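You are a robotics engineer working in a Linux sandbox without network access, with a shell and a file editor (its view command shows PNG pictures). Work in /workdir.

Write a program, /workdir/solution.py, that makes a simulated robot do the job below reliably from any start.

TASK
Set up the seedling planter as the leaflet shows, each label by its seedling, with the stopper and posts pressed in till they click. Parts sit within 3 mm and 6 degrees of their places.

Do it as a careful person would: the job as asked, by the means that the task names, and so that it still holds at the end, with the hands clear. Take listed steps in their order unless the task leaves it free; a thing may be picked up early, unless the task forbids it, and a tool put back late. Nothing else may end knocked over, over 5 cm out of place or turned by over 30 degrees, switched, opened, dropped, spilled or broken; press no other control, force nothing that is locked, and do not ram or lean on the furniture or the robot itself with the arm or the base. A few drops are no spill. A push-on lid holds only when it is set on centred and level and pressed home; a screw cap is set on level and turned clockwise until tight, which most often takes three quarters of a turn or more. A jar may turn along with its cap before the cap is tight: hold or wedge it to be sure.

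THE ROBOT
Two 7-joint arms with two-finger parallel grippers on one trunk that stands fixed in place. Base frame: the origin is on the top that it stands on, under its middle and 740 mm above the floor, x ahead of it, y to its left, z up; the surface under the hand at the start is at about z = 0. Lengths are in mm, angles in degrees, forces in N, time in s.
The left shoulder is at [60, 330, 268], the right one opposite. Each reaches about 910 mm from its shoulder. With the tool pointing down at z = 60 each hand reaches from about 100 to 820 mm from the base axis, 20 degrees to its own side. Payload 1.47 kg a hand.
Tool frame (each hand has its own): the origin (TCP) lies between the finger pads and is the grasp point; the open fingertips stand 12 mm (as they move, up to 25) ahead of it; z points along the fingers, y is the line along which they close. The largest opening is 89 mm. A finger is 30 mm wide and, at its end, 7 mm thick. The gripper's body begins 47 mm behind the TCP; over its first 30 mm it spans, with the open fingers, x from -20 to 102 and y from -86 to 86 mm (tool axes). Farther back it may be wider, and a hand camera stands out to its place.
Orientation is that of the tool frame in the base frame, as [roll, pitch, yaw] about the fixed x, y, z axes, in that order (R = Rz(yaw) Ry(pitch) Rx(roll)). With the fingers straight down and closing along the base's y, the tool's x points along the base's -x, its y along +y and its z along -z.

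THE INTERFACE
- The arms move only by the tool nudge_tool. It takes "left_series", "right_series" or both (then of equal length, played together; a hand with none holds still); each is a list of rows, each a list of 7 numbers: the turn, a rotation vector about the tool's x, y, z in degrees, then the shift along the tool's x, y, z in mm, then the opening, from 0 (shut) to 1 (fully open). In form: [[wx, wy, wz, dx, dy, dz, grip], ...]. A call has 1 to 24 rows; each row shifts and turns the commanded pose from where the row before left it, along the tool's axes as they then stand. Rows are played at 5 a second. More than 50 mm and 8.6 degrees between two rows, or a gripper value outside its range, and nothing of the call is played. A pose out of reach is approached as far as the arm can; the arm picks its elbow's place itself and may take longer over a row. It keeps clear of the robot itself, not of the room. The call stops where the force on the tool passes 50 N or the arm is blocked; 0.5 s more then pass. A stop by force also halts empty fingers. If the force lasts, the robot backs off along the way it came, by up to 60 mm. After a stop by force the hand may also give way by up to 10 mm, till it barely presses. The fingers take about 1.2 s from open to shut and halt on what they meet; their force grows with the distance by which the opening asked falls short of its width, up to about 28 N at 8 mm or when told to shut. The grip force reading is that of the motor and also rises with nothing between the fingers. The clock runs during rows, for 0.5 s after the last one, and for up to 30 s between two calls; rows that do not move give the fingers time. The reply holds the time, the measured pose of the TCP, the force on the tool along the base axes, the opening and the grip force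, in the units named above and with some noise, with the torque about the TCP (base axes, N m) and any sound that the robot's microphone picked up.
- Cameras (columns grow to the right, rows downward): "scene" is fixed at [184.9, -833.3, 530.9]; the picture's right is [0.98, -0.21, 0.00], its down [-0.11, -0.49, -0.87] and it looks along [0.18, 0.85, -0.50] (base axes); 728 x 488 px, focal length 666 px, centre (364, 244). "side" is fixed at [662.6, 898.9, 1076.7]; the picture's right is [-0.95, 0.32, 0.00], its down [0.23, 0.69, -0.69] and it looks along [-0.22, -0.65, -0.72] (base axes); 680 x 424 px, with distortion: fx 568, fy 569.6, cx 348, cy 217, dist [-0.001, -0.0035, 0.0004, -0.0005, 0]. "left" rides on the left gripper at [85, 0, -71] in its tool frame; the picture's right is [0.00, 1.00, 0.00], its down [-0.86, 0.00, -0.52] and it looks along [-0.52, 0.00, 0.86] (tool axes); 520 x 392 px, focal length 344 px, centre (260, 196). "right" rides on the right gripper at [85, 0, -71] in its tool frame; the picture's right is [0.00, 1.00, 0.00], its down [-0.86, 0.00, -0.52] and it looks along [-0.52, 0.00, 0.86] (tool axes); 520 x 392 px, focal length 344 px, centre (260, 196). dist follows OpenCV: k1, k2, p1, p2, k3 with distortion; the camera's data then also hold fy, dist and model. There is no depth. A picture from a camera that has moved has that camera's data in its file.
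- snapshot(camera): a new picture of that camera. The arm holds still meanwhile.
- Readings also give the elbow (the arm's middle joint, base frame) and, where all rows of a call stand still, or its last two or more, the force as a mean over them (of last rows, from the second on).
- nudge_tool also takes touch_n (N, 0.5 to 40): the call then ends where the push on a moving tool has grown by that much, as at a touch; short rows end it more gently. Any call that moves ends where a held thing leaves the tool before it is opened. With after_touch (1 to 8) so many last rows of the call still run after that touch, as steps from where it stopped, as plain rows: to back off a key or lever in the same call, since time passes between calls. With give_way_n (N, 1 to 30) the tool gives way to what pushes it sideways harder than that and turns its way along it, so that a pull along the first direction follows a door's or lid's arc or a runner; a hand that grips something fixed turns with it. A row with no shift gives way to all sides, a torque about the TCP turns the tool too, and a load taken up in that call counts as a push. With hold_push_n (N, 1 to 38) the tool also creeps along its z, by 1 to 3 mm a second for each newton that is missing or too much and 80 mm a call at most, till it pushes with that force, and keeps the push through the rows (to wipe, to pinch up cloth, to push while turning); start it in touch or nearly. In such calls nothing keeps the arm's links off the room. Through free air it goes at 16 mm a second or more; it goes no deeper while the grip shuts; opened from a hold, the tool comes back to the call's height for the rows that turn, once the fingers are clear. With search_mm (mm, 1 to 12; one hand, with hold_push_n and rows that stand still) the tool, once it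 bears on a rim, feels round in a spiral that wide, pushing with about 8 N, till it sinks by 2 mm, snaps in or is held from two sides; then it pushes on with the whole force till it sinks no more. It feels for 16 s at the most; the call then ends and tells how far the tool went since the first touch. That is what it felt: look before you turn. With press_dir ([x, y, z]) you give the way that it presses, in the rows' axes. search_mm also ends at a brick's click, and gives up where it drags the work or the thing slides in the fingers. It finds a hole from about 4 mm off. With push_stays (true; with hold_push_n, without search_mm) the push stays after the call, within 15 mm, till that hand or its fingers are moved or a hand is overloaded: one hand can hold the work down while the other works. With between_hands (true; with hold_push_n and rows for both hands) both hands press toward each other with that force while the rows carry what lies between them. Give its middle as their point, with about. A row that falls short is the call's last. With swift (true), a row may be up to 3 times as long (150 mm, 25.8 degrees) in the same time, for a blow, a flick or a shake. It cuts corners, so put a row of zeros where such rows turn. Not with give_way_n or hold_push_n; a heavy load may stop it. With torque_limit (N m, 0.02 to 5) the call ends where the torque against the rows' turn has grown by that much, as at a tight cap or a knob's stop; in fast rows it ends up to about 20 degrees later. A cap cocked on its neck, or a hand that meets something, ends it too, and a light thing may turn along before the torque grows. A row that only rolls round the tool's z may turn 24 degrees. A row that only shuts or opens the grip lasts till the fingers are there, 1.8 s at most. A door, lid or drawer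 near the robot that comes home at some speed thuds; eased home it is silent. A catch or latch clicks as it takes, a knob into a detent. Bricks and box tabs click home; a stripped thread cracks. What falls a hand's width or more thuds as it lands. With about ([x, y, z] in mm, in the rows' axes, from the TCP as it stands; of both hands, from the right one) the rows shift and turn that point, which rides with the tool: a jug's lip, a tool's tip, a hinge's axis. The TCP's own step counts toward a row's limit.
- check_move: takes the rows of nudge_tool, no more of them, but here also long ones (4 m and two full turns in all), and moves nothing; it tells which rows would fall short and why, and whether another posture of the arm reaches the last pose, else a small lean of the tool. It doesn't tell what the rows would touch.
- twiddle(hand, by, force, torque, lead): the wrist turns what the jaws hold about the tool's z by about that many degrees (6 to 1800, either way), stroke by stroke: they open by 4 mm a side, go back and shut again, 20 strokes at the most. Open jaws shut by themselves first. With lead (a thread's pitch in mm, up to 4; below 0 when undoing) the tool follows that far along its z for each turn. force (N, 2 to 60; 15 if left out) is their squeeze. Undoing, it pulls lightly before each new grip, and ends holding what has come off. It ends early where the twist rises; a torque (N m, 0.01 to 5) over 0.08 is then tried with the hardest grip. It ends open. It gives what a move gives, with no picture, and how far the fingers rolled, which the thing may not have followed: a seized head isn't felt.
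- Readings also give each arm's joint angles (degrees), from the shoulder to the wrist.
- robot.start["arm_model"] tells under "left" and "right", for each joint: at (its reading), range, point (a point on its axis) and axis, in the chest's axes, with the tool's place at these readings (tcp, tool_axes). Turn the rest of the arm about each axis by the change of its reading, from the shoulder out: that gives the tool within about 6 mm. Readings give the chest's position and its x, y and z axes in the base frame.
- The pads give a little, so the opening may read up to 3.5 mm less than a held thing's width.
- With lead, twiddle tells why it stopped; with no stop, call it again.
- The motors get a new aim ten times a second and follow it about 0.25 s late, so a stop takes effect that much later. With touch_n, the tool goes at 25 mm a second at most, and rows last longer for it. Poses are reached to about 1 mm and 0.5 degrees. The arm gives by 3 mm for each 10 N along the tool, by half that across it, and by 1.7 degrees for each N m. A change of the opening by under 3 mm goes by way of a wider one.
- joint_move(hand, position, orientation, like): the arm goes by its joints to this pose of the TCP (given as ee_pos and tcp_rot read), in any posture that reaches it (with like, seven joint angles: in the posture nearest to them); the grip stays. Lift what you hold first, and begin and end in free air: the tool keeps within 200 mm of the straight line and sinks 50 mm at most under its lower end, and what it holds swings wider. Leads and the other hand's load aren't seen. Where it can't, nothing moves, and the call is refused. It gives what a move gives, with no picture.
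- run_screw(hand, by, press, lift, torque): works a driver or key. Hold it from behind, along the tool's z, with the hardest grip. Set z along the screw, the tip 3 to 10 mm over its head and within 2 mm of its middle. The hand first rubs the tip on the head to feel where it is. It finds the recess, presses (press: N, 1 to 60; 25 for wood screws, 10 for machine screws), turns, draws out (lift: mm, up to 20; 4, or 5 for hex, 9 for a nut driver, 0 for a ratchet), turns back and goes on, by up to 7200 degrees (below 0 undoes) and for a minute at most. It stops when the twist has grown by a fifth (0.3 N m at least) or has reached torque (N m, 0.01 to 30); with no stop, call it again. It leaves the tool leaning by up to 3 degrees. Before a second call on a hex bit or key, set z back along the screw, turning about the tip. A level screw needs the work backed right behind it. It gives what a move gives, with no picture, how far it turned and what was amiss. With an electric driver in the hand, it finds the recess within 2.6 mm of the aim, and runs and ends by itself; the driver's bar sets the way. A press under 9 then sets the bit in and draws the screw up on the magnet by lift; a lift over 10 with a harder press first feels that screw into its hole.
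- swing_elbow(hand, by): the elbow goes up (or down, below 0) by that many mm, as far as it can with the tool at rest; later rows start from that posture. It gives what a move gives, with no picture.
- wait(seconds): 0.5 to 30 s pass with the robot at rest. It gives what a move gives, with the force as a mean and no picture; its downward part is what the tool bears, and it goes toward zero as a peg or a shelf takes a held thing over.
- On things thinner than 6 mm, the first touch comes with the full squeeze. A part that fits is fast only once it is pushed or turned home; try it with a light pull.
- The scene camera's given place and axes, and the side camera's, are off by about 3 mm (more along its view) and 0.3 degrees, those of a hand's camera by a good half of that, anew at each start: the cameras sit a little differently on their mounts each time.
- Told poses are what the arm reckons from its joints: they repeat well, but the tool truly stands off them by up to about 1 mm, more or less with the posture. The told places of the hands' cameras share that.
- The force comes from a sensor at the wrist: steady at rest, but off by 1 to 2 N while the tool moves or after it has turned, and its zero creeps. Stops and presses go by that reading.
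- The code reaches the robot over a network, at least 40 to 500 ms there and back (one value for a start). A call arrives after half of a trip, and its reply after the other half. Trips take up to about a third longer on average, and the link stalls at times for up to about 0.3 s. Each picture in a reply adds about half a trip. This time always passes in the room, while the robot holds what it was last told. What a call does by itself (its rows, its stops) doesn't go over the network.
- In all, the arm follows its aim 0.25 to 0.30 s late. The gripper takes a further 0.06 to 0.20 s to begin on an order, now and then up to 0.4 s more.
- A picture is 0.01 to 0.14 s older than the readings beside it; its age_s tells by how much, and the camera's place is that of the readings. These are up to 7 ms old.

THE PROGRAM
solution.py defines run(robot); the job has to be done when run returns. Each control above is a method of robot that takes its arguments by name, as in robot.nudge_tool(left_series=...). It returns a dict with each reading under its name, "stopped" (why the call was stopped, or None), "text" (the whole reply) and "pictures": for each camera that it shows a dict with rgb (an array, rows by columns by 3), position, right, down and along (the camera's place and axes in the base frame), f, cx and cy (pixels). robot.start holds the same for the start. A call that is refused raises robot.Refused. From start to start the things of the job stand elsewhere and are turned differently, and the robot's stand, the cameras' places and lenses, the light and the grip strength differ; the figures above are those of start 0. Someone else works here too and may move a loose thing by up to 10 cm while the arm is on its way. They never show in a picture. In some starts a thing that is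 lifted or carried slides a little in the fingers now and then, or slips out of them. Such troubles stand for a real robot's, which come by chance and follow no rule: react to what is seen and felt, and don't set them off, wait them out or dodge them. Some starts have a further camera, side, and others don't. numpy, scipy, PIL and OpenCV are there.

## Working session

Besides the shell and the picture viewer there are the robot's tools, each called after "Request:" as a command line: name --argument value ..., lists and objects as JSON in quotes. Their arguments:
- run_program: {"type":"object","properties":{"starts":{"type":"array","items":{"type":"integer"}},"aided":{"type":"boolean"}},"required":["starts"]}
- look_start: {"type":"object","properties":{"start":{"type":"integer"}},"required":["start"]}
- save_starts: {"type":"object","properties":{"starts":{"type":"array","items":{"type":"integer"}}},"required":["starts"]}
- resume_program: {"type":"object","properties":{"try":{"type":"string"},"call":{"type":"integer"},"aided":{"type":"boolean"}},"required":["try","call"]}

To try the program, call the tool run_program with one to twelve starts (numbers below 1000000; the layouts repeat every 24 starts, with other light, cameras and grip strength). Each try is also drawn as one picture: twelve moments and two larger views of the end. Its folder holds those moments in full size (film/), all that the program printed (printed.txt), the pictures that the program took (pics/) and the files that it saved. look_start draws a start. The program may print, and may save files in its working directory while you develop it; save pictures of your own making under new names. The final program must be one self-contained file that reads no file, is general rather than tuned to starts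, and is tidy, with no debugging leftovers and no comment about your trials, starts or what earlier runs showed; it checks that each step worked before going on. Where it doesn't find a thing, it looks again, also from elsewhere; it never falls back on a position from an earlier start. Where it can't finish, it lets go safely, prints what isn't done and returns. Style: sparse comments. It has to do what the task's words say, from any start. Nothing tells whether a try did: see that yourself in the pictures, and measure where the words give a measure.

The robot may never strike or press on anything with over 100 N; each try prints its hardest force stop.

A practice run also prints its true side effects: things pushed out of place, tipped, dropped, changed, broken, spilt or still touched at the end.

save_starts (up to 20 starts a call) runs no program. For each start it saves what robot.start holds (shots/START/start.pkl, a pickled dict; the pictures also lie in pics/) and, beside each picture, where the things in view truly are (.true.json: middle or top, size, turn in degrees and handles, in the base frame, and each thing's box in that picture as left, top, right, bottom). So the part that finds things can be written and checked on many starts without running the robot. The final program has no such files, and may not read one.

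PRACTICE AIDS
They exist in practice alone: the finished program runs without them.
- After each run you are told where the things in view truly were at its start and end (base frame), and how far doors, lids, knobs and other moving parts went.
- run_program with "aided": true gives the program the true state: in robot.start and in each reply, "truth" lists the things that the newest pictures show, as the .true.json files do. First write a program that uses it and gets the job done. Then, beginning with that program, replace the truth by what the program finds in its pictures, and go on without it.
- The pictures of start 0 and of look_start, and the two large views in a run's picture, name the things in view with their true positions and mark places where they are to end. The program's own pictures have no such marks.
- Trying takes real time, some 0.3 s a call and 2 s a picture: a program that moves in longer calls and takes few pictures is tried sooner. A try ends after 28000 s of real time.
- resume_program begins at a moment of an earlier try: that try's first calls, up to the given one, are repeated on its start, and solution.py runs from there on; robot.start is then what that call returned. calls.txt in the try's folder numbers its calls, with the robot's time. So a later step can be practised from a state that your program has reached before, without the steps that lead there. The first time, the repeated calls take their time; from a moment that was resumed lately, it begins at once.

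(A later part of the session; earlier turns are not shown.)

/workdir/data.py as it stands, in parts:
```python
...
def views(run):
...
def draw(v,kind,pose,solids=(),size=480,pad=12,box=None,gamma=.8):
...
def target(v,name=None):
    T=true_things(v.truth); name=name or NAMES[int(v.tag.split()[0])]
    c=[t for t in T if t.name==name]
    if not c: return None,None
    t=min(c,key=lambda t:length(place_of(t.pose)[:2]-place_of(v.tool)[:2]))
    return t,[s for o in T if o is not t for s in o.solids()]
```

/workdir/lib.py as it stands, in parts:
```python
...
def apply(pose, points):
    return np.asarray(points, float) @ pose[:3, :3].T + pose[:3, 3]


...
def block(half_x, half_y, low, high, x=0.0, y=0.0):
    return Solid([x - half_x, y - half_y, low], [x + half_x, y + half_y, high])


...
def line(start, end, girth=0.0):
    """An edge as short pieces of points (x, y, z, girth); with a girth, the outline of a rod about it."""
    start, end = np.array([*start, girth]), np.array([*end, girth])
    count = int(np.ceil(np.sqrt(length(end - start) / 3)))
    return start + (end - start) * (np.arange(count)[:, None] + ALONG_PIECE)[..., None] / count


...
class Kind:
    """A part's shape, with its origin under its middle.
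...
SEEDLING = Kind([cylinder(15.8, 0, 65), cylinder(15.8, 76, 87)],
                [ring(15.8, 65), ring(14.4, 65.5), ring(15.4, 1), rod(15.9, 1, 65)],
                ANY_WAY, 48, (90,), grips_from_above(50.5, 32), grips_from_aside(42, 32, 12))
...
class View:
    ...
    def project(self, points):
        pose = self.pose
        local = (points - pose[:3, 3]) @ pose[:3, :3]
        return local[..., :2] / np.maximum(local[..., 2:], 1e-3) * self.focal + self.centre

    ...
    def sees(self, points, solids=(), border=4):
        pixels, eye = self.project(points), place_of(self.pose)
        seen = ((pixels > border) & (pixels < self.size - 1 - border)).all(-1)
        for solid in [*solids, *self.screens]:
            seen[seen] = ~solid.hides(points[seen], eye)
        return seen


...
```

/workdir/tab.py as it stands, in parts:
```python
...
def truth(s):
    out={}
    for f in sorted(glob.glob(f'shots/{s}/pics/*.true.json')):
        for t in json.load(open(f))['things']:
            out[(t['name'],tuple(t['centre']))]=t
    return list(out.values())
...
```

```bash
cd /workdir; cat st.py seg.sh rp.py data.py dev_truth.py ed.py
```

```text
import sys,re,glob
# st.py runprefix : per start, each lowering (heights at stops), troubles
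for f in sorted(sum((glob.glob(f'runs/{p}*/printed.txt') for p in sys.argv[1:]),[])):
    out=[]; z=None
    for l in open(f):
        if l.startswith('LOWER'): z=float(re.findall(r'[-\d.]+',l)[-1]); out.append(' '+l.split()[1][:3].lower())
        elif z is not None and ('touch_n' in l or 'hold_push' in l) and '->' in l:
            out.append(('p' if 'hold_push' in l else ':')+'%.0f'%(float(re.search(r'-> \[(.*?)\]',l).group(1).split(',')[2])-z)+'*'*('snap' in l))
        elif l.startswith('FIT') and ' check ' in l: z=None
        elif l.startswith(('Setting','Stopping','EXC','DROP')): z=None; out.append(' <'+re.sub(r'Setting the |the (left|right) (hand|arm) was stopped.*?hand\): |the ','',l.strip())[:46]+'>')
        elif l.startswith('SEARCH') and int(l.split()[1])>14: out.append(' S%s=%s'%(l.split()[1],re.search(r'\] ([\d.]+)',l).group(1)))
        elif 'REFUSED' in l: out.append('R')
        elif 'hand_over' in l: out.append('H')
    print(f.split('/')[1][4:],''.join(out).replace(':-0',':0')[:900])
#!/bin/bash
# seg.sh run from to [regex] [width]
sed -n "/$2/,/$3/{p;/$3/q}" runs/$1/printed.txt > /tmp/seg.txt; python3 lg.py /tmp/seg.txt "${4:-.}" ${5:-170}
from data import *
import glob,json,lib
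def unpack(S): return [Solid(*s) for s in S]
class Run:
    def __init__(s,name):
        s.dir=glob.glob(f'/workdir/runs/*{name}')[-1] if '_' in name else sorted(glob.glob(f'/workdir/runs/*start{name}'))[-1]; s.log=pickle.load(open(s.dir+'/log.pkl','rb')); s.fits=s.log['fits']
        s.files=[f for f in sorted(glob.glob(s.dir+'/pics/*.png'),key=lambda f:int(f.split('/')[-1].split('_')[0])) if '/000_' not in f]
    def view(s,n,screens=None):
        m=s.log['views'][n]; f=s.files[n-1]; pic=json.load(open(f[:-3]+'json')); pic['rgb']=cv2.imread(f)[:,:,::-1]
        c=Camera(); c.mount,c.tint=m['mount'],m['tint']; v=View(pic,m['tool'],c,m.get('gap',88)); v.tool=m['tool']; v.n=n; v.truth=m.get('truth')
        if screens is not None: v.screens=unpack(screens)
        return v
    def views(s,i): F=s.fits[i]; return [s.view(n,sc) for n,sc in zip(F['views'],F['screens'])]
    def args(s,i): F=s.fits[i]; return [getattr(lib,F['kind']),F['pose'],s.views(i),F['spread'],unpack(F['solids']),F['frame']]
    def sargs(s,i):
        F=s.fits[i]; O=[]
        for k,c,p in F['others']: O.append(Thing(k,getattr(lib,k),c)); O[-1].local=p
        return [Thing('x',getattr(lib,F['kind']),F['colour']),F['rests'],s.views(i),F['area'],O]
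    def show(s,i,size=400,**k):
        F=s.fits[i]; p=F['out'][1] if F['who']=='search' else F['out'][0]
        return [draw(v,getattr(lib,F['kind']),p,unpack(F.get('solids',[])),size,**k) for v in s.views(i)[:3]]
from lib import *
import pickle,os,time
from mont import mont
np.set_printoptions(precision=2,suppress=True,linewidth=170)
exec(open('dev_truth.py').read())
RUNS=['007_start%d'%s for s in(5,7,10,16,19,20,21,23)]+['008_start%d'%s for s in(0,1,14)]
def told(pic):
    T=shift(*pic['position']); T[:3,:3]=Rotation.from_matrix(np.array([pic['right'],pic['down'],pic['along']]).T).as_matrix(); return T
HANDS=('left','right'); SIDE=dict(left=1,right=-1)
def views(run):
    d=pickle.load(open(f'runs/{run}/survey.pkl','rb')); out=[]; cal=pickle.load(open(f'runs/{run}/cal.pkl','rb'))
    for h in HANDS:
        cam=Camera(); cam.mount,cam.table=cal[h]; vs=[]
        for s in d['shots']:
            if s['hand']==h:
                v=View(s['pic'],shift(z=-cam.table)@s['pose'],cam,s['gap']); v.tag=s.get('tag','survey'); v.hand=h; v.truth=s['truth']; v.joints=s['joints']; vs.append(v)
        cam.tint=np.median([v.grey/v.grey[1] for v in vs if v.tag=='survey'],0); out+=vs
    return out
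def all_true(VS): return true_things({(t['name'],tuple(np.round(np.array(t['centre'])/3))):t for s in VS for t in s.truth}.values())
def six(T): return np.r_[place_of(T),turn_of(T)]
def draw(v,kind,pose,solids=(),size=480,pad=12,box=None,gamma=.8):
    P=kind.visible_edges(pose,v,solids); uv=v.project(P)
    if box is None:
        if not len(P): return np.zeros((size,size,3),np.uint8)
        lo,hi=uv.min((0,1))-pad,uv.max((0,1))+pad; c=(lo+hi)/2; w=(hi-lo).max()
    else: c,w=np.array(box[:2]),box[2]
    k=size/w; g=(np.arange(size)-size/2)/k
    im=(255*(sample(v.rgb,np.stack(np.meshgrid(g+c[0],g+c[1]),-1)).clip(0,255)/255)**gamma).astype(np.uint8)[:,:,::-1].copy()
    for p in ((uv-c)*k+size/2)[:,1::2].reshape(-1,2): cv2.circle(im,tuple(np.rint(p*8).astype(int).tolist()),6,(255,255,0),-1,cv2.LINE_AA,3)
    return im
NAMES=['planter deck','filler stopper']+['net cup']*3+[n+' seedling' for n in BEDS]+[n+' label' for n in BEDS]+['lamp post']*2+['grow light bar']
def target(v,name=None):
    T=true_things(v.truth); name=name or NAMES[int(v.tag.split()[0])]
    c=[t for t in T if t.name==name]
    if not c: return None,None
    t=min(c,key=lambda t:length(place_of(t.pose)[:2]-place_of(v.tool)[:2]))
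    return t,[s for o in T if o is not t for s in o.solids()]
KINDS_T={'planter trough':TROUGH,'planter deck':DECK,'net cup':CUP,'seedling':SEEDLING,'label':LABEL,'grow light bar':BAR,'filler stopper':STOPPER,'lamp post':POST,'post holder':POST_HOLDER,'leaflet':LEAFLET,'label holder':LABEL_HOLDER}
def true_things(T):
    out=[]
    for t in T:
        k=KINDS_T.get(t['name']) or KINDS_T.get(t['name'].split()[-1])
        if k is None: continue
        out.append(Thing(t['name'],k,None)); out[-1].local=upright(*t['centre'][:2],t['foot_top_z'][0],t['yaw']+(90 if k is POST_HOLDER else 0))
        out[-1].tilt=t['tilt']
        if t['tilt']>170: out[-1].local=out[-1].local@shift(z=k.height)@turn(x=180)
    return out
def true_steps(things):
    N=lambda n:[t for t in things if t.name==n]
    tr,=N('planter trough'); dk,=N('planter deck'); cups=N('net cup')
    S=[(dk,tr,shift(z=58)),(N('filler stopper')[0],dk,shift(114,12,1))]
    S+=[(c,dk,shift(x,12,-30)) for c,x in zip(cups,BEDS.values())]
    S+=[(N(n+' seedling')[0],c,shift(z=4)) for c,n in zip(cups,BEDS)]
    S+=[(N(n+' label')[0],dk,shift(x,-38,11)) for n,x in BEDS.items()]
    S+=[(p,tr,shift(x,0,64)) for p,x in zip(N('lamp post'),(157,-157))]
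    return S+[(N('grow light bar')[0],tr,shift(z=223.5))]
def sub(f,a,b):
    s=open(f).read(); assert s.count(a)>=1,(f,a); open(f,'w').write(s.replace(a,b))
```

```bash
cd /workdir && python3 st.py 011; cat lg.py; ls runs/011_start24; grep -c . runs/011_start31/printed.txt; grep -n "is in place" -B1 runs/011_start31/printed.txt | cut -c1-60 | head -40; grep "^  # " runs/011_start31/printed.txt | tail -1 | cut -c1-100
```

```text
start24  dec <deck: held thing left tool; commanded pose is > S26=0.38 S27=0.39 S28=0.44 S29=0.41 <deck: deck cannot be found.> S30=0.36 S31=0.35 S32=0.47 S33=0.4 <deck: deck cannot be found.> S34=0.41 S35=0.36 S36=0.49 S37=0.4 <deck: deck cannot be found.> S38=0.35 S39=0.37 S40=0.48 S41=0.41 <deck: deck cannot be found.> S42=0.41 S43=0.35 S44=0.47 S45=0.4 <deck: deck cannot be found.> S46=0.4 S47=0.38 S48=0.49 S49=0.42 <deck: deck cannot be found.> S50=0.41 S51=0.36 S52=0.51 S53=0.41 <deck: deck cannot be found.> <Stopping: deck could not be set. Not done: dec>
start31  dec:-1 sto:0* cup:0 cup:0 cup:35p30:0RRRRR <basil seedling: left arm finds no way to [ 228>RRRRR <basil seedling: left arm finds no way to [ 228>RRR <basil seedling: left arm finds no way to [ 228>RRR <basil seedling: left arm finds no way to [ 228>RRRRR <basil seedling: left arm finds no way to [ 228>RRR <basil seedling: left arm finds no way to [ 228>R <basil seedling: left arm finds no way to [ 228> see:43p25:-1 see:0 see:-1:-1 <basil label: held thing left tool; commanded p> S100=1.43 <basil label: no hand has room for it.> <basil label: no hand has room for it.> <basil label: no hand has room for it.> <basil label: no hand has room for it.> <basil label: no hand has room for it.> <basil label: no hand has room for it.> <basil label: no hand has room for it.> <Stopping: basil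 label could not be set. Not do>
start38  <deck: deck is not where it was.> S18=1.4 <deck: force on tool changed by as much as was > <deck: force on tool changed by as much as was > <deck: force on tool changed by as much as was > dec:-1RRRRRRRRRRRRRRRRRRRRRRRRR <stopper: hands cannot meet.> <stopper: it sits badly in fingers.>HH sto:7:8:7:0* cup:0 cup:0 cup:0 see:-1 see:-2 see:-2 lab:10:0 lab:14:5p5:5p5:5p5:5p5:5p5:5p5:5p5:8p5:5p5:7p5:5p5:8p5 <radish label: it does not go in.> lab:12:13:12:13:12:12:13:13:12:12:12:13:13 <radish label: it does not go in.> lab:13:13:13:13:6p4:8p5:5p4:5p4:5p5:5p4:11:10:11 <radish label: it does not go in.> <radish label: trough is not where it was.> S144=1.13 <radish label: trough is not where it was.> S149=1.13 <radish label: trough is not where it was.> S154=1.13 <radish label: trough is not where it was.> S159=1.13 <radish label: trough is not where it was.> <Stopping: radish label could not be
import sys,re
# lg.py file regex : compact call log lines
for l in open(sys.argv[1]):
    if not re.search(sys.argv[2],l): continue
    l=re.sub(r"'press_dir': \[[^\]]*\]|; the commanded pose is now the measured one|\((left|right) hand\)|[{}']|nudge |3x\[0. 0. 0. 0. 0. 0.\]|topped in row \d+|the force on the tool changed by as much as was asked; the commanded pose now lies on the rows. line as far along as the tool got",'',l)
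    l=re.sub(r'-?0\.(?=[ \]])','0',l); print(re.sub(r' +',' ',l.replace(',','')).strip()[:int(sys.argv[3]) if len(sys.argv)>3 else 400])
calls.txt
film
film.png
log.pkl
pics
printed.txt
solution.py
656
121-FIT 26 check DECK [21] 0.8 [ 0.2 -0.  -0.8] [0.  0.1 0.1
122:The deck is in place.
--
181-FIT 35 check STOPPER [26] 0.8 [ 0.  -0.   0.8] [ 0.2  0.
182:The stopper is in place.
--
233-FIT 44 check CUP [31] 0.8 [-0.1 -0.6  0.3] [-0.1 -0.6 -0
234:The net cup is in place.
--
292-FIT 53 check CUP [36] 0.8 [ 0.3 -0.1  0.2] [-0.3 -0.5 -0
293:The net cup is in place.
--
355-FIT 62 check CUP [41] 0.8 [-0.   0.3  0. ] [ 0.1  0.2 -0
356:The net cup is in place.
--
481-FIT 73 check SEEDLING [46] 0.8 [-0.2  0.2 -0.5] [-0.2 -0
482:The basil seedling is in place.
--
543-FIT 84 check SEEDLING [51] 0.8 [-0.4 -0.3 -0.1] [ 0.7 -0
544:The radish seedling is in place.
--
599-FIT 95 check SEEDLING [56] 0.8 [ 0.5  0.2 -0.9] [-0.6  0
600:The squash seedling is in place.
  # 767.6 joint r [ 240.  -720.   420.1]  -> [241.0, -719.5, 419.3] [-180.0, 0.0, -64.9] F[0.5, 0.0,
```

View /workdir/start0/pics/000_side.png

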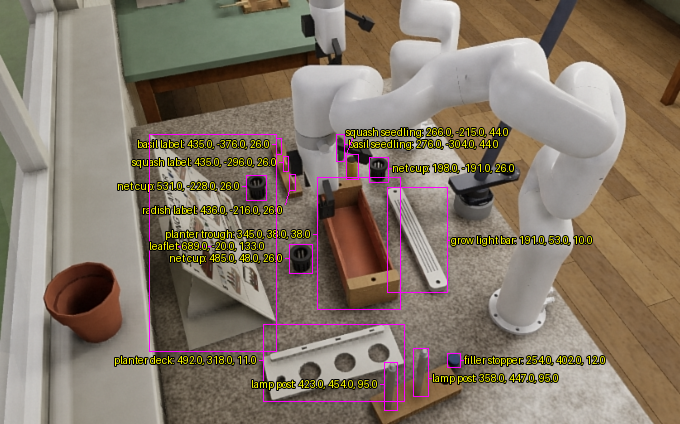

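```bash
cd /workdir && ./seg.sh 011_start31 "The radish seedling is in place" "SEARCH" . 150
```

```text
The radish seedling is in place.
# 648.7 l 1x[0 0 0 0 0 0] g50 -> [388.2 101.0 205.5] [-179.9 -1.0 -105.0] F[0.0 0.2 0.3] T[-0.04 0.0 -0.01] o50.4/0.0
# 650.9 joint l [ 300 -111.8 184.8] -> [300.7 -111.0 184.6] [-179.8 0.0 -120.0] F[-0.2 -0.1 -0.2] T[0.01 -0.04 -0.01] o50.4/0.1 [ 60 8. 1. 114. 0 57. 
# 652.1 wait l [] -> [300.8 -110.9 184.7] [-179.8 0.0 -120.0] F[-0.1 -0.1 -0.2] T[0.02 -0.03 0.0] o50.4/0.0
PIC 52 left
FIT 85 measure SEEDLING [52] 2 [ 0.5 0.2 0 ] [ 0 0 0] 0.96 25
# 654.6 l 3x[-0.2 0.1 0 0.6 -0.1 45.5] g50 -> [299.5 -112.4 139.0] [-180.0 -0.4 -120.0] F[-0.1 -0.1 -0.1] T[0.01 -0.02 0.0] o50.4/0.1
# 656.7 l 7x[0 0 0 0 0 30] g50 touch_n: 5 -> [299.9 -112.3 109.3] [179.9 -0.4 -120.0] F[-0.3 0.0 0.0] T[-0.01 -0.04 0.0] o50.4/0.1
# 658.0 wait l [] -> [299.9 -112.2 109.3] [-180.0 -0.4 -120.0] F[0.0 0.3 -0.2] T[-0.05 0.0 -0.01] o50.4/0.1
PIC 53 left
FIT 86 measure SEEDLING [53] 2 [-0.2 0.2 -0.1] [ 0 0 0] 0.79 22
# 659.3 l 1x[0 0 0 0 0.3 9.1] g50 -> [299.2 -112.4 100.3] [-180.0 -0.4 -120.0] F[0.2 0.0 -0.2] T[0.01 0.02 -0.01] o50.4/0.0
# 660.5 wait l [] -> [299.4 -112.4 100.6] [-180.0 -0.4 -120.0] F[0.1 0.0 -0.1] T[0.01 0.01 -0.01] o50.4/0.1
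# 661.4 l 1x[ 0 -0.5 0 -2.3 -0.9 2.4] g50 -> [300.9 -110.8 97.9] [179.9 0.3 -120.0] F[-0.1 0.2 0.0] T[-0.03 -0.02 -0.01] o50.4/0.0
# 662.6 wait l [] -> [300.9 -110.7 98.0] [179.9 0.3 -120.0] F[0.0 0.4 -0.3] T[-0.06 0.0 -0.01] o50.4/0.1
# 663.6 l 1x[ 0.1 0.2 0 0.8 0 2. ] g50 -> [300.5 -112.1 95.9] [179.8 0.3 -120.0] F[-0.1 -0.5 -0.2] T[0.08 -0.02 0.0] o50.4/0.1
# 664.8 wait l [] -> [300.6 -112.0 96.0] [179.9 0.3 -120.0] F[-0.1 -0.1 -0.1] T[0.03 -0.01 0.0] o50.4/0.1
# 665.7 l 1x[ 0.1 0.2 0 -0.2 0.4 2. ] g50 -> [300.2 -111.1 94.0] [179.8 0.3 -120.0] F[0.2 0.1 0.0] T[-0.01 0.03 0.0] o50.4/0.0
# 667.0 wait l [] -> [300.2 -111.2 94.1] [179.9 0.3 -120.0] F[0.1 0.0 -0.1] T[0.0 0.01 0.0] o50.4/0.1
# 667.9 l 1x[ 0.4 0.7 0 0 -0.5 2.1] g50 -> [301.3 -111.4 91.9] [-179.7 -0.7 -120.0] F[0.1 0.2 -0.1] T[-0.03 0.02 -0.01] o50.4/0.1
# 669.1 wait l [] -> [301.3 -111.4 92.0] [-179.6 -0.7 -120.0] F[0.1 0.0 0.0] T[-0.01 0.01 0.0] o50.4/0.1
# 670.9 l 5x[-0.2 -0.3 0 0.4 0.6 18. ] g50 touch_n: 5 -> [300.5 -111.6 74.0] [-180.0 -0.4 -120.0] F[-0.2 -0.3 0.2] T[0.06 -0.01 -0.01] o50.4/0.1
# 672.3 l 1x[0 0 0 0 0 0] g0 -> [300.5 -111.5 73.7] [-180.0 -0.4 -120.0] F[-0.2 -0.2 0.0] T[0.04 -0.02 0.0] o31.1/22.1
# 674.0 l 5x[ 0 0 0 0 0 -20] g0 -> [300.1 -111.4 93.3] [-180.0 -0.4 -120.0] F[-0.2 -0.4 -0.1] T[0.05 -0.03 0.0] o31.1/22.8
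# 676.2 l 7x[ 0 0 0 -0.1 -0.5 -90.7] g0 -> [300.7 -111.1 183.9] [179.9 -0.4 -120.0] F[-0.1 0.1 -0.3] T[0.0 -0.01 0.0] o31.1/21.9
# 677.4 wait l [] -> [300.9 -111.6 184.4] [-180.0 -0.4 -120.0] F[0.2 0.0 -0.2] T[0.01 0.04 0.0] o31.1/22.0
PIC 54 left
# 678.9 wait l [] -> [300.9 -111.6 184.4] [-180.0 -0.4 -120.0] F[0.1 -0.1 -0.4] T[0.01 0.02 -0.01] o31.1/22.2
FIT 87 measure_load SEEDLING [54] 0.6 [-0.1 -0.2 0.2] [0 -0.5 0 ] 0.88 23
FIT 88 measure_load SEEDLING [54] 4 [0 -0.2 0.1] [0 -0.7 0 ] 0.88 23
# 680.5 joint l [ 300.9 -111.6 219.7] -> [300.8 -112.0 220.6] [-180.0 -0.4 -120.0] F[-0.1 0.3 -0.5] T[-0.04 -0.02 0.0] o31.1/22.5 [ 57. 7. 4. 110 0 63
# 683.9 joint l [426.2 163.7 219.8] -> [426.1 164.0 220.0] [179.9 -0.6 44.2] F[0.1 0.0 -0.1] T[0.0 0.02 0.03] o31.1/22.3 [ 26. -12. -1. 132. -1. 61. 6
# 684.9 joint l [426.2 163.7 204.4] -> [426.5 163.5 204.7] [179.9 -0.6 44.1] F[0.6 0.2 0.2] T[-0.04 0.1 0.03] o31.1/22.2 [ 26. -12. -1. 133. -1. 58. 6
# 686.1 wait l [] -> [426.3 163.6 204.6] [179.9 -0.6 44.1] F[0.4 0.2 0.1] T[-0.04 0.07 0.02] o31.1/21.9
PIC 55 left
# 687.6 wait l [] -> [426.3 163.6 204.6] [179.9 -0.6 44.1] F[0.5 0.2 0.0] T[-0.03 0.08 0.03] o31.1/22.3
FIT 89 measure_load SEEDLING [55] 0.6 [ 0 -0.1 0 ] [0 0.4 0 ] 0.75 18
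FIT 90 measure_load SEEDLING [55] 4 [-0.2 -0.2 2.3] [-0.1 -0.4 0 ] 0.92 24
FIT 91 measure DECK [55] 2 [-0.1 0.2 0 ] [0 0 -0.1] 0.98 48
FIT 92 measure CUP [55] 0.5 [-0.5 0 0 ] [ 0.1 -0.2 0 ] 1.0 32
LOWER SEEDLING left [425.8 164. 31.7] tool [425.7 163.9 108.6]
# 688.8 l 2x[ 0.1 0.3 -0.2 -0.6 -0.9 25.1] g0 -> [425.4 163.9 179.5] [-179.9 -1.0 44.6] F[0.6 0.6 0.0] T[-0.1 0.11 0.02] o31.1/22.0
# 689.8 l 1x[ 0 0 0 -0.2 0 12. ] g0 -> [425.2 164.8 167.8] [-180.0 -1.0 44.6] F[0.3 0.5 -0.1] T[-0.08 0.05 0.03] o31.1/22.0
# 691.0 wait l [] -> [425.1 164.7 167.9] [-180.0 -1.0 44.6] F[0.2 0.5 -0.1] T[-0.06 0.05 0.03] o31.1/21.8
# 692.0 l 1x[0 -0.1 0.1 -0.1 0.8 2. ] g0 -> [425.3 163.8 165.6] [-180.0 -1.0 44.6] F[0.4 0.5 -0.1] T[-0.07 0.08 0.02] o31.1/21.9
# 693.2 wait l [] -> [425.4 163.9 165.7] [-180.0 -1.0 44.6] F[0.4 0.6 -0.3] T[-0.09 0.08 0.03] o31.1/21.9
# 698.7 l 24x[ 0 0 0 -0.9 0 58.6] g0 touch_n: 4 -> [426.4 164.4 108.0] [-179.9 -1.0 44.6] F[-0.1 0.0 0.1] T[0.01 -0.01 0.0] o31.1/21.9
# 699.8 l 1x[ 0 0 0 0 0 2.4] g0 touch_n: 4 -> [426.9 164.1 107.9] [-180.0 -1.0 44.6] F[-0.1 0.3 0.3] T[-0.05 -0.01 0.0] o31.1/21.8 ["s : the force on 
# 701.0 wait l [] -> [426.9 164.1 107.9] [-180.0 -1.0 44.6] F[-0.2 0.2 0.2] T[-0.02 -0.02 0.0] o31.1/21.6
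# 702.4 l 1x[0 0 0 0 0 0] g42 -> [426.9 164.1 107.8] [-180.0 -1.0 44.6] F[-0.1 0.0 0.1] T[0.0 -0.02 0.0] o42.3/0.1
# 704.9 l 9x[ 0 0 0 1.7 0 -98. ] g42 -> [426.5 164.4 206.1] [-180.0 -1.0 44.6] F[-0.6 -0.2 -0.3] T[0.02 -0.08 -0.01] o42.0/0.0
# 706.1 wait l [] -> [426.6 164.3 205.9] [-180.0 -1.0 44.6] F[-0.5 0.0 -0.2] T[0.0 -0.07 -0.01] o42.0/0.0
PIC 56 left
FIT 93 measure DECK [56] 2 [-0.1 0 0.2] [ 0 0 0] 0.93 43
FIT 94 measure CUP [56] 0.5 [ 0.6 0.1 0 ] [0 0.2 0 ] 0.97 29
FIT 95 check SEEDLING [56] 0.8 [ 0.5 0.2 -0.9] [-0.6 0.7 0 ] 0.92 12
The squash seedling is in place.
# 708.7 r 1x[0 0 0 0 0 0] g22 -> [239.8 -720.0 419.6] [-179.9 0.0 -64.8] F[-0.4 -0.1 1.1] T[0.01 -0.05 0.01] o22.4/0.0
# 711.3 joint l [465.4 481.3 312.6] -> [465.8 480.5 312.4] [-179.6 -0.6 55.1] F[-0.1 0.0 -0.2] T[-0.01 -0.02 -0.01] o42.3/0.1 [-19. -9. -1. 113. -1. 7
# 713.2 joint l [240 720 419.8] -> [239.2 719.2 419.8] [179.7 -0.1 65.0] F[-0.3 -0.5 -0.2] T[0.08 -0.03 -0.01] o42.3/0.0 [-64. -7. -2. 93. 0 94. 0]
# 715.2 joint r [ 440.5 -546.3 283. ] -> [441.2 -545.7 283.2] [-179.9 0.2 -80.0] F[-0.9 0.2 1.5] T[-0.03 -0.15 0.01] o22.4/0.0 [-29. -8. -1. 116. 0 72
# 717.3 joint r [ 450.7 -290.5 151.7] -> [450.5 -289.6 151.2] [179.9 -0.2 -95.7] F[-1.3 -0.2 1.6] T[0.05 -0.18 0.01] o22.4/0.0 [ 4. -9. 2. 140 0 49. 1
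# 718.5 wait r [] -> [450.8 -290.1 151.5] [179.9 -0.1 -95.8] F[-1.0 -0.2 1.9] T[0.03 -0.15 0.02] o22.4/0.1
PIC 57 right
FIT 96 measure LABEL_HOLDER [57] 2 [0.2 0.5 0.1] [ 0 0 0] 0.96 27
FIT 97 measure LABEL [57] 0.5 [ 0.1 0.1 0 ] [-0.1 0.1 0 ] 1.0 28
# 720.0 r 2x[ 0.1 -0.1 0.2 0.1 -0.5 38.1] g22 -> [451.3 -290.2 113.6] [179.8 -0.1 -95.8] F[-1.5 -0.2 1.6] T[0.04 -0.22 0.01] o22.4/0.1
# 722.0 r 6x[0 0 0 -0.1 0 30 ] g22 touch_n: 5 -> [451.3 -290.3 82.9] [179.9 -0.1 -95.8] F[0.3 0.1 0.2] T[-0.02 0.04 0.0] o22.4/0.0
# 723.2 wait r [] -> [451.3 -290.3 83.2] [179.9 -0.1 -95.8] F[0.0 0.1 0.3] T[-0.02 0.0 -0.01] o22.4/0.0
PIC 58 right
FIT 98 measure LABEL_HOLDER [58] 2 [-0.2 0 0 ] [ 0 0 0] 1.0 13
FIT 99 measure LABEL [58] 0.5 [ 0 0.1 0 ] [0.1 0.1 0.6] 0.82 23
# 724.5 r 1x[-0.1 -0.1 -0.6 0 0.1 9. ] g22 -> [451.1 -290.6 74.5] [179.9 -0.1 -95.8] F[-0.1 0.1 0.4] T[-0.02 -0.02 0.0] o22.4/0.1
# 725.8 wait r [] -> [451.1 -290.5 74.7] [179.9 -0.1 -95.8] F[-0.1 0.3 0.2] T[-0.04 -0.01 0.0] o22.4/0.0
# 726.7 r 1x[0 0 -0.3 -0.5 0.2 2. ] g22 -> [450.9 -290.5 72.5] [179.9 -0.1 -95.3] F[-0.3 0.1 0.2] T[-0.02 -0.04 0.0] o22.4/0.0
# 727.9 wait r [] -> [450.9 -290.5 72.7] [179.9 -0.1 -95.3] F[-0.1 0.1 0.2] T[-0.02 -0.02 0.0] o22.4/0.1
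# 729.0 r 1x[-0.1 -0.2 -0.3 -1.7 0.4 2.6] g22 -> [450.8 -288.4 70.0] [179.7 0.3 -94.7] F[0.1 -0.2 0.1] T[0.04 0.02 -0.01] o22.4/0.1
# 730.2 wait r [] -> [450.7 -288.4 70.0] [179.7 0.3 -94.8] F[0.1 0.1 0.3] T[-0.01 0.01 -0.01] o22.4/0.1
# 731.1 r 1x[ 0.1 0.1 0.2 1.2 -0.3 2. ] g22 -> [451.3 -289.2 68.0] [179.7 0.3 -95.3] F[0.3 0.1 0.6] T[-0.02 0.04 0.0] o22.4/0.1
# 732.4 wait r [] -> [451.2 -289.1 67.9] [179.7 0.3 -95.3] F[0.3 0.2 0.3] T[-0.03 0.05 -0.01] o22.4/0.0
# 733.3 r 1x[ 0.1 0.2 0 0.6 0.2 2. ] g22 -> [450.5 -290.4 65.8] [179.9 -0.1 -95.3] F[0.1 0.3 0.3] T[-0.04 0.01 0.0] o22.4/0.0
# 734.5 wait r [] -> [450.7 -290.4 66.0] [-180.0 -0.1 -95.3] F[0.1 0.3 0.2] T[-0.03 0.02 0.0] o22.4/0.1
# 736.3 r 5x[-0.1 0 0 -0.5 -0.1 18. ] g22 touch_n: 5 -> [451.0 -289.9 48.0] [179.9 -0.1 -95.3] F[0.1 -0.3 0.0] T[0.04 0.01 -0.01] o22.4/0.0
# 737.8 r 1x[0 0 0 0 0 0] g0 -> [451.0 -289.9 48.1] [179.9 -0.1 -95.3] F[0.0 -0.2 0.0] T[0.03 0.0 0.0] o3.9/19.8
# 739.5 r 5x[ 0 0 0 0.1 0 -20 ] g0 -> [450.8 -289.8 68.0] [-180.0 -0.1 -95.3] F[0.1 -0.3 0.0] T[0.04 0.01 0.0] o3.9/20.4
# 741.7 r 6x[ 0 -0.2 0 -0.2 0 -83.7] g0 -> [451.3 -289.6 148.1] [-179.9 0.4 -95.3] F[0.0 -0.1 0.5] T[0.01 0.01 -0.01] o0.0/16.0 [s : the held thing le
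Setting the basil label: the right hand was stopped: s : the held thing left the tool.
# 743.0 wait r [] -> [451.4 -289.6 148.3] [-179.9 0.4 -95.3] F[0.0 -0.3 0.1] T[0.03 0.0 -0.01] o0.0/16.2
# 744.3 r 1x[0 0 0 0 0 0] g14 -> [451.4 -289.5 148.2] [-179.9 0.4 -95.3] F[0.0 -0.3 0.2] T[0.03 -0.01 -0.01] o14.0/0.1
# 745.8 r 4x[ 0 0 0 -0.2 -0.1 -30 ] g14 -> [451.1 -289.3 178.5] [-179.9 0.4 -95.3] F[-0.3 -0.2 0.1] T[0.01 -0.03 -0.01] o14.0/0.1
# 747.4 r 4x[ 0 0 0 -0.2 -0.1 -30 ] g14 -> [451.3 -289.1 208.9] [-179.9 0.4 -95.3] F[-0.2 -0.1 0.0] T[0.01 -0.02 -0.01] o14.0/0.1
# 749.3 r 1x[0 0 0 0 0 0] g89 -> [451.3 -289.1 208.7] [-179.9 0.4 -95.3] F[-0.2 -0.3 0.2] T[0.04 -0.03 -0.02] o88.8/0.0
# 750.9 joint r [ 451.4 -365. 349.1] -> [451.0 -365.2 348.7] [-180.0 -11.8 -89.7] F[-0.4 -0.6 0.2] T[0.09 -0.06 0.0] o88.8/0.1 [ 1. -17. 1. 115. -12. 
# 752.1 wait r [] -> [451.0 -364.9 348.5] [179.8 -11.9 -89.7] F[-0.1 -0.4 0.2] T[0.07 -0.02 0.0] o88.8/0.1
PIC 59 right
# 755.1 joint r [ 527.2 -289.2 349.1] -> [527.5 -289.2 349.1] [179.8 -12.0 -0.1] F[1.4 -0.4 -1.3] T[0.05 0.14 0.01] o88.8/0.0 [ 9. -12. -3. 113. -2. 6
# 756.4 wait r [] -> [527.3 -289.1 349.0] [179.8 -12.0 -0.2] F[1.4 -0.4 -1.1] T[0.04 0.16 0.01] o88.8/0.1
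PIC 60 right
# 759.4 joint r [ 451.4 -213.4 349.1] -> [450.8 -213.4 348.5] [179.9 -12.0 89.9] F[0.0 -0.2 0.6] T[0.01 -0.01 0.01] o88.8/0.0 [ 13. -16. -2. 115. 11. 
# 760.6 wait r [] -> [450.7 -213.4 348.5] [179.9 -12.0 89.8] F[0.1 -0.5 0.6] T[0.05 0.01 -0.01] o88.8/0.1
PIC 61 right
SEARCH 100 basil label [59 60 61] 1.43 [ 457. -297. 2.] 84 90
```

```bash
cd /workdir && ./seg.sh 011_start24 "SEARCH 12" "Setting" . 175 | tail -48
```

```text
SEARCH 13 radish seedling [1 2 3] 1.38 [ 362. -389. 0] 0 0
SEARCH 14 squash seedling [1 2 3] 1.34 [ 266. -215. -1.] 0 0
# 113.4 l 1x[0 0 0 0 0 0] g32 -> [256.8 593.0 336.8] [-179.9 9.9 120.0] F[0.3 -0.8 -0.1] T[0.11 0.06 0.01] o32.0/0.0
# 115.9 joint l [412.2 487.7 281.4] -> [411.7 488.2 281.4] [177.9 4.2 59.8] F[0.4 -0.8 -0.1] T[0.11 0.05 0.0] o32.0/0.0 [-26. -16. 0 124. 4. 74. 32.]
# 117.7 joint l [490.1 280.8 220.3] -> [488.8 280.8 219.9] [-179.7 0.1 -1.9] F[0.7 -1.1 -0.6] T[0.14 0.12 0.02] o32.0/0.1 [ 6. -6. 0 126. 0 61. 5.]
# 119.7 joint l [490.1 280.8 147. ] -> [490.3 280.6 146.3] [-179.9 0.0 -1.7] F[0.4 -1.0 -0.2] T[0.14 0.07 0.02] o32.0/0.0 [ 6. -1. 1. 132. 0 48. 5.]
# 121.0 wait l [] -> [490.3 280.6 146.4] [-179.9 0.0 -1.7] F[0.2 -1.0 -0.4] T[0.14 0.05 0.02] o32.0/0.1
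PIC 15 left
FIT 15 measure DECK [15] 2 [ 0.2 -0.2 -0.4] [0 0 0] 0.87 81
# 123.0 l 3x[0 0.1 0.2 -0.1 0.1 45.1] g32 -> [490.0 280.5 101.2] [-179.9 0.1 -2.2] F[0.3 -0.8 -0.2] T[0.12 0.07 0.03] o32.0/0.1
# 125.1 l 6x[ 0 0 0 0 0 30] g32 touch_n: 5 -> [490.1 281.0 71.8] [-179.9 0.0 -2.2] F[0.0 -0.1 -0.1] T[0.0 -0.01 0.0] o32.0/0.1
# 126.4 wait l [] -> [490.1 280.9 71.9] [-179.9 0.0 -2.2] F[0.1 0.1 0.1] T[-0.03 0.01 0.0] o32.0/0.1
PIC 16 left
FIT 16 measure DECK [16] 2 [0 0.2 -0.1] [0 0 0] 0.91 73
# 127.9 l 1x[0 0 0 0 -0.2 9.1] g32 -> [489.9 280.7 62.2] [-179.9 0.0 -2.2] F[0.2 0.1 -0.1] T[-0.02 0.02 0.0] o32.0/0.1
# 129.3 wait l [] -> [490.1 280.7 62.4] [-179.9 0.0 -2.2] F[0.2 0.0 -0.1] T[-0.01 0.02 -0.01] o32.0/0.0
# 131.5 l 7x[0 0 0 0 0 26.] g32 touch_n: 5 -> [490.4 280.6 36.4] [-179.9 0.0 -2.2] F[0.0 0.2 0.1] T[-0.03 -0.02 0.01] o32.0/0.0
# 133.2 l 1x[0 0 0 0 0 0] g0 -> [490.4 280.6 36.4] [-179.9 0.0 -2.2] F[0.3 0.0 0.0] T[-0.04 -0.19 0.02] o13.9/27.9
# 135.1 l 5x[ 0 0 0 0 0 -20] g0 -> [489.6 280.9 56.9] [180.0 0.0 -2.2] F[0.1 0.3 -1.8] T[-0.07 0.01 0.0] o13.9/27.9
# 137.4 l 7x[ 0 0 0 0.1 0 -90.4] g0 -> [490.0 281.0 146.9] [180.0 0.0 -2.2] F[0.2 0.0 -1.7] T[-0.05 0.04 0.0] o13.9/27.5
# 138.7 wait l [] -> [490.0 280.9 147.3] [180.0 0.0 -2.2] F[0.0 0.3 -1.7] T[-0.09 0.01 0.0] o13.9/27.7
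PIC 17 left
# 140.6 wait l [] -> [490.0 281.0 147.2] [180.0 0.0 -2.2] F[-0.2 0.4 -1.4] T[-0.1 -0.03 0.0] o13.9/27.7
FIT 17 measure_load DECK [17] 0.6 [0.3 0.2 0 ] [0 -0.1 0.3] 0.91 49
FIT 18 measure_load DECK [17] 4 [0.3 0.2 0 ] [0 -0.1 0.3] 0.91 49
# 142.4 joint l [489.8 281. 170.4] -> [489.4 281.0 170.2] [180.0 0.0 -2.2] F[-0.1 0.2 -1.7] T[-0.07 -0.01 0.0] o13.9/27.9 [ 6. -3. 1. 130 0 53. 4.]
# 144.6 joint l [475.2 -73.2 331. ] -> [475.2 -73.2 330.4] [179.9 0.1 -90.0] F[-0.5 0.7 -1.5] T[-0.06 -0.03 -0.01] o13.9/27.7 [ 43. 22. 2. 72. -1. 87. -45.]
# 146.0 wait l [] -> [475.3 -73.3 330.7] [180.0 0.1 -89.9] F[-0.1 0.6 -1.3] T[-0.06 0.02 -0.01] o13.9/27.7
PIC 18 left
# 147.8 wait l [] -> [475.4 -73.3 330.6] [179.9 0.1 -89.9] F[0.0 0.5 -1.4] T[-0.05 0.04 -0.01] o13.9/27.9
FIT 19 measure_load DECK [18] 0.6 [0.3 0.2 0 ] [ 0 0 0.2] 0.87 47
FIT 20 measure_load DECK [18] 4 [ 0.3 0.2 0 ] [ 0 0 0.2] 0.87 47
# 151.6 joint l [288.3 199.8 331. ] -> [287.8 199.7 330.1] [179.8 0.2 60.0] F[-0.1 0.6 -1.5] T[-0.11 -0.08 0.0] o13.9/27.2 [ 27. -43. 2. 136. 1. 87. 88.]
# 152.9 wait l [] -> [288.0 199.5 330.4] [179.8 0.2 59.9] F[0.0 0.4 -1.4] T[-0.08 -0.05 -0.01] o13.9/27.8
PIC 19 left
# 154.7 wait l [] -> [288.0 199.5 330.5] [179.8 0.2 59.9] F[0.0 0.3 -1.6] T[-0.06 -0.04 0.0] o13.9/27.7
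FIT 21 measure_load DECK [19] 0.6 [1.1 0.1 1.7] [-0.4 -0.1 0.2] 0.45 25
FIT 22 measure_load DECK [19] 4 [0.3 0.2 4.2] [-0.6 -0.3 0.4] 0.96 54
# 158.6 joint l [307.3 41.4 163.1] -> [307.3 41.5 162.8] [179.9 0.3 -94.6] F[-0.5 0.6 -1.7] T[-0.07 -0.03 -0.01] o13.9/27.5 [ 51. -12. -2. 141. -1. 51. -45.]
# 159.9 wait l [] -> [307.4 41.7 162.9] [179.9 0.3 -94.5] F[-0.2 0.5 -1.5] T[-0.05 0.01 0.0] o13.9/28.4
PIC 20 left
# 161.8 wait l [] -> [307.4 41.7 162.9] [179.9 0.3 -94.5] F[-0.2 0.5 -1.5] T[-0.06 0.01 0.0] o13.9/27.5
FIT 23 measure_load DECK [20] 0.6 [ 0.9 0 1. ] [-0.2 0.2 0 ] 0.36 20
FIT 24 measure_load DECK [20] 4 [0 -0.2 3.8] [-3.2 -0.1 -0.1] 0.97 60
FIT 25 measure TROUGH [18 19 20] 2 [ 0.1 0.1 -0.5] [0 0 0] 1.0 133
LOWER DECK left [345.2 38.4 57.4] tool [305.9 41.7 102.6]
# 163.1 l 2x[ 3.9 0.5 -0.1 -0.1 1.7 19.2] g0 -> [306.6 41.7 158.1] [-179.2 0.0 -94.6] F[-0.4 0.9 -1.1] T[-0.11 -0.08 0.0] o0.0/23.1 [s : the held thing left the tool]
Setting the deck: the left hand was stopped: s : the held thing left the tool.
```

```bash
cd /workdir && export OMP_NUM_THREADS=1 && cat mont.py && cat > t.py <<'E'
from data import *
VS=views('008_start0')
ims=[]
for v in VS:
    if v.tag in ('5 hover','6 hover','7 hover','11 hover','12 hover','11 done'):
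        t,s=target(v); c=v.project(apply(t.pose,t.kind.middle)); ims.append(draw(v,Kind([block(1,1,0,1)],[line((0,0,0),(0,0,1))]),t.pose,box=(*c,130 if t.kind is SEEDLING else 250),size=300))
n=0
for v in VS:
    if v.tag=='survey':
        for name in ('basil seedling','lamp post'):
            t,s=target(v,name)
            if t is not None and v.sees(apply(t.pose,[t.kind.middle]),border=60)[0] and len(ims)<12:
                c=v.project(apply(t.pose,t.kind.middle)); ims.append(draw(v,Kind([block(1,1,0,1)],[line((0,0,0),(0,0,1))]),t.pose,box=(*c,150),size=300))
cv2.imwrite('v/a.png',np.vstack([np.hstack(ims[i:i+4]) for i in (0,4,8)]))
print(VS[20].truth[0])
E
rm -f v/a.png; python3 t.py
```

```text
import sys,cv2,numpy as np
def mont(files,out,cols=2,scale=1.0,rot=False):
    ims=[cv2.imread(f) if isinstance(f,str) else f for f in files]
    if rot: ims=[i[::-1,::-1] for i in ims]
    ims=[cv2.resize(i,None,fx=scale,fy=scale,interpolation=cv2.INTER_CUBIC if scale>1 else cv2.INTER_AREA) for i in ims]
    H=max(i.shape[0] for i in ims);W=max(i.shape[1] for i in ims)
    rows=-(-len(ims)//cols);o=np.zeros((rows*H,cols*W,3),np.uint8)
    for k,i in enumerate(ims): o[k//cols*H:k//cols*H+i.shape[0],k%cols*W:k%cols*W+i.shape[1]]=i
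    cv2.imwrite(out,o)
if __name__=='__main__':
    mont(sys.argv[4:],'v/a.png',int(sys.argv[1]),float(sys.argv[2]),sys.argv[3]=='1')
{'name': 'planter trough', 'centre': [345.0, 38.0, 38.0], 'size': [344.0, 116.0, 76.0], 'yaw': -95.0, 'tilt': 0, 'foot_top_z': [0.0, 76.0]}
```

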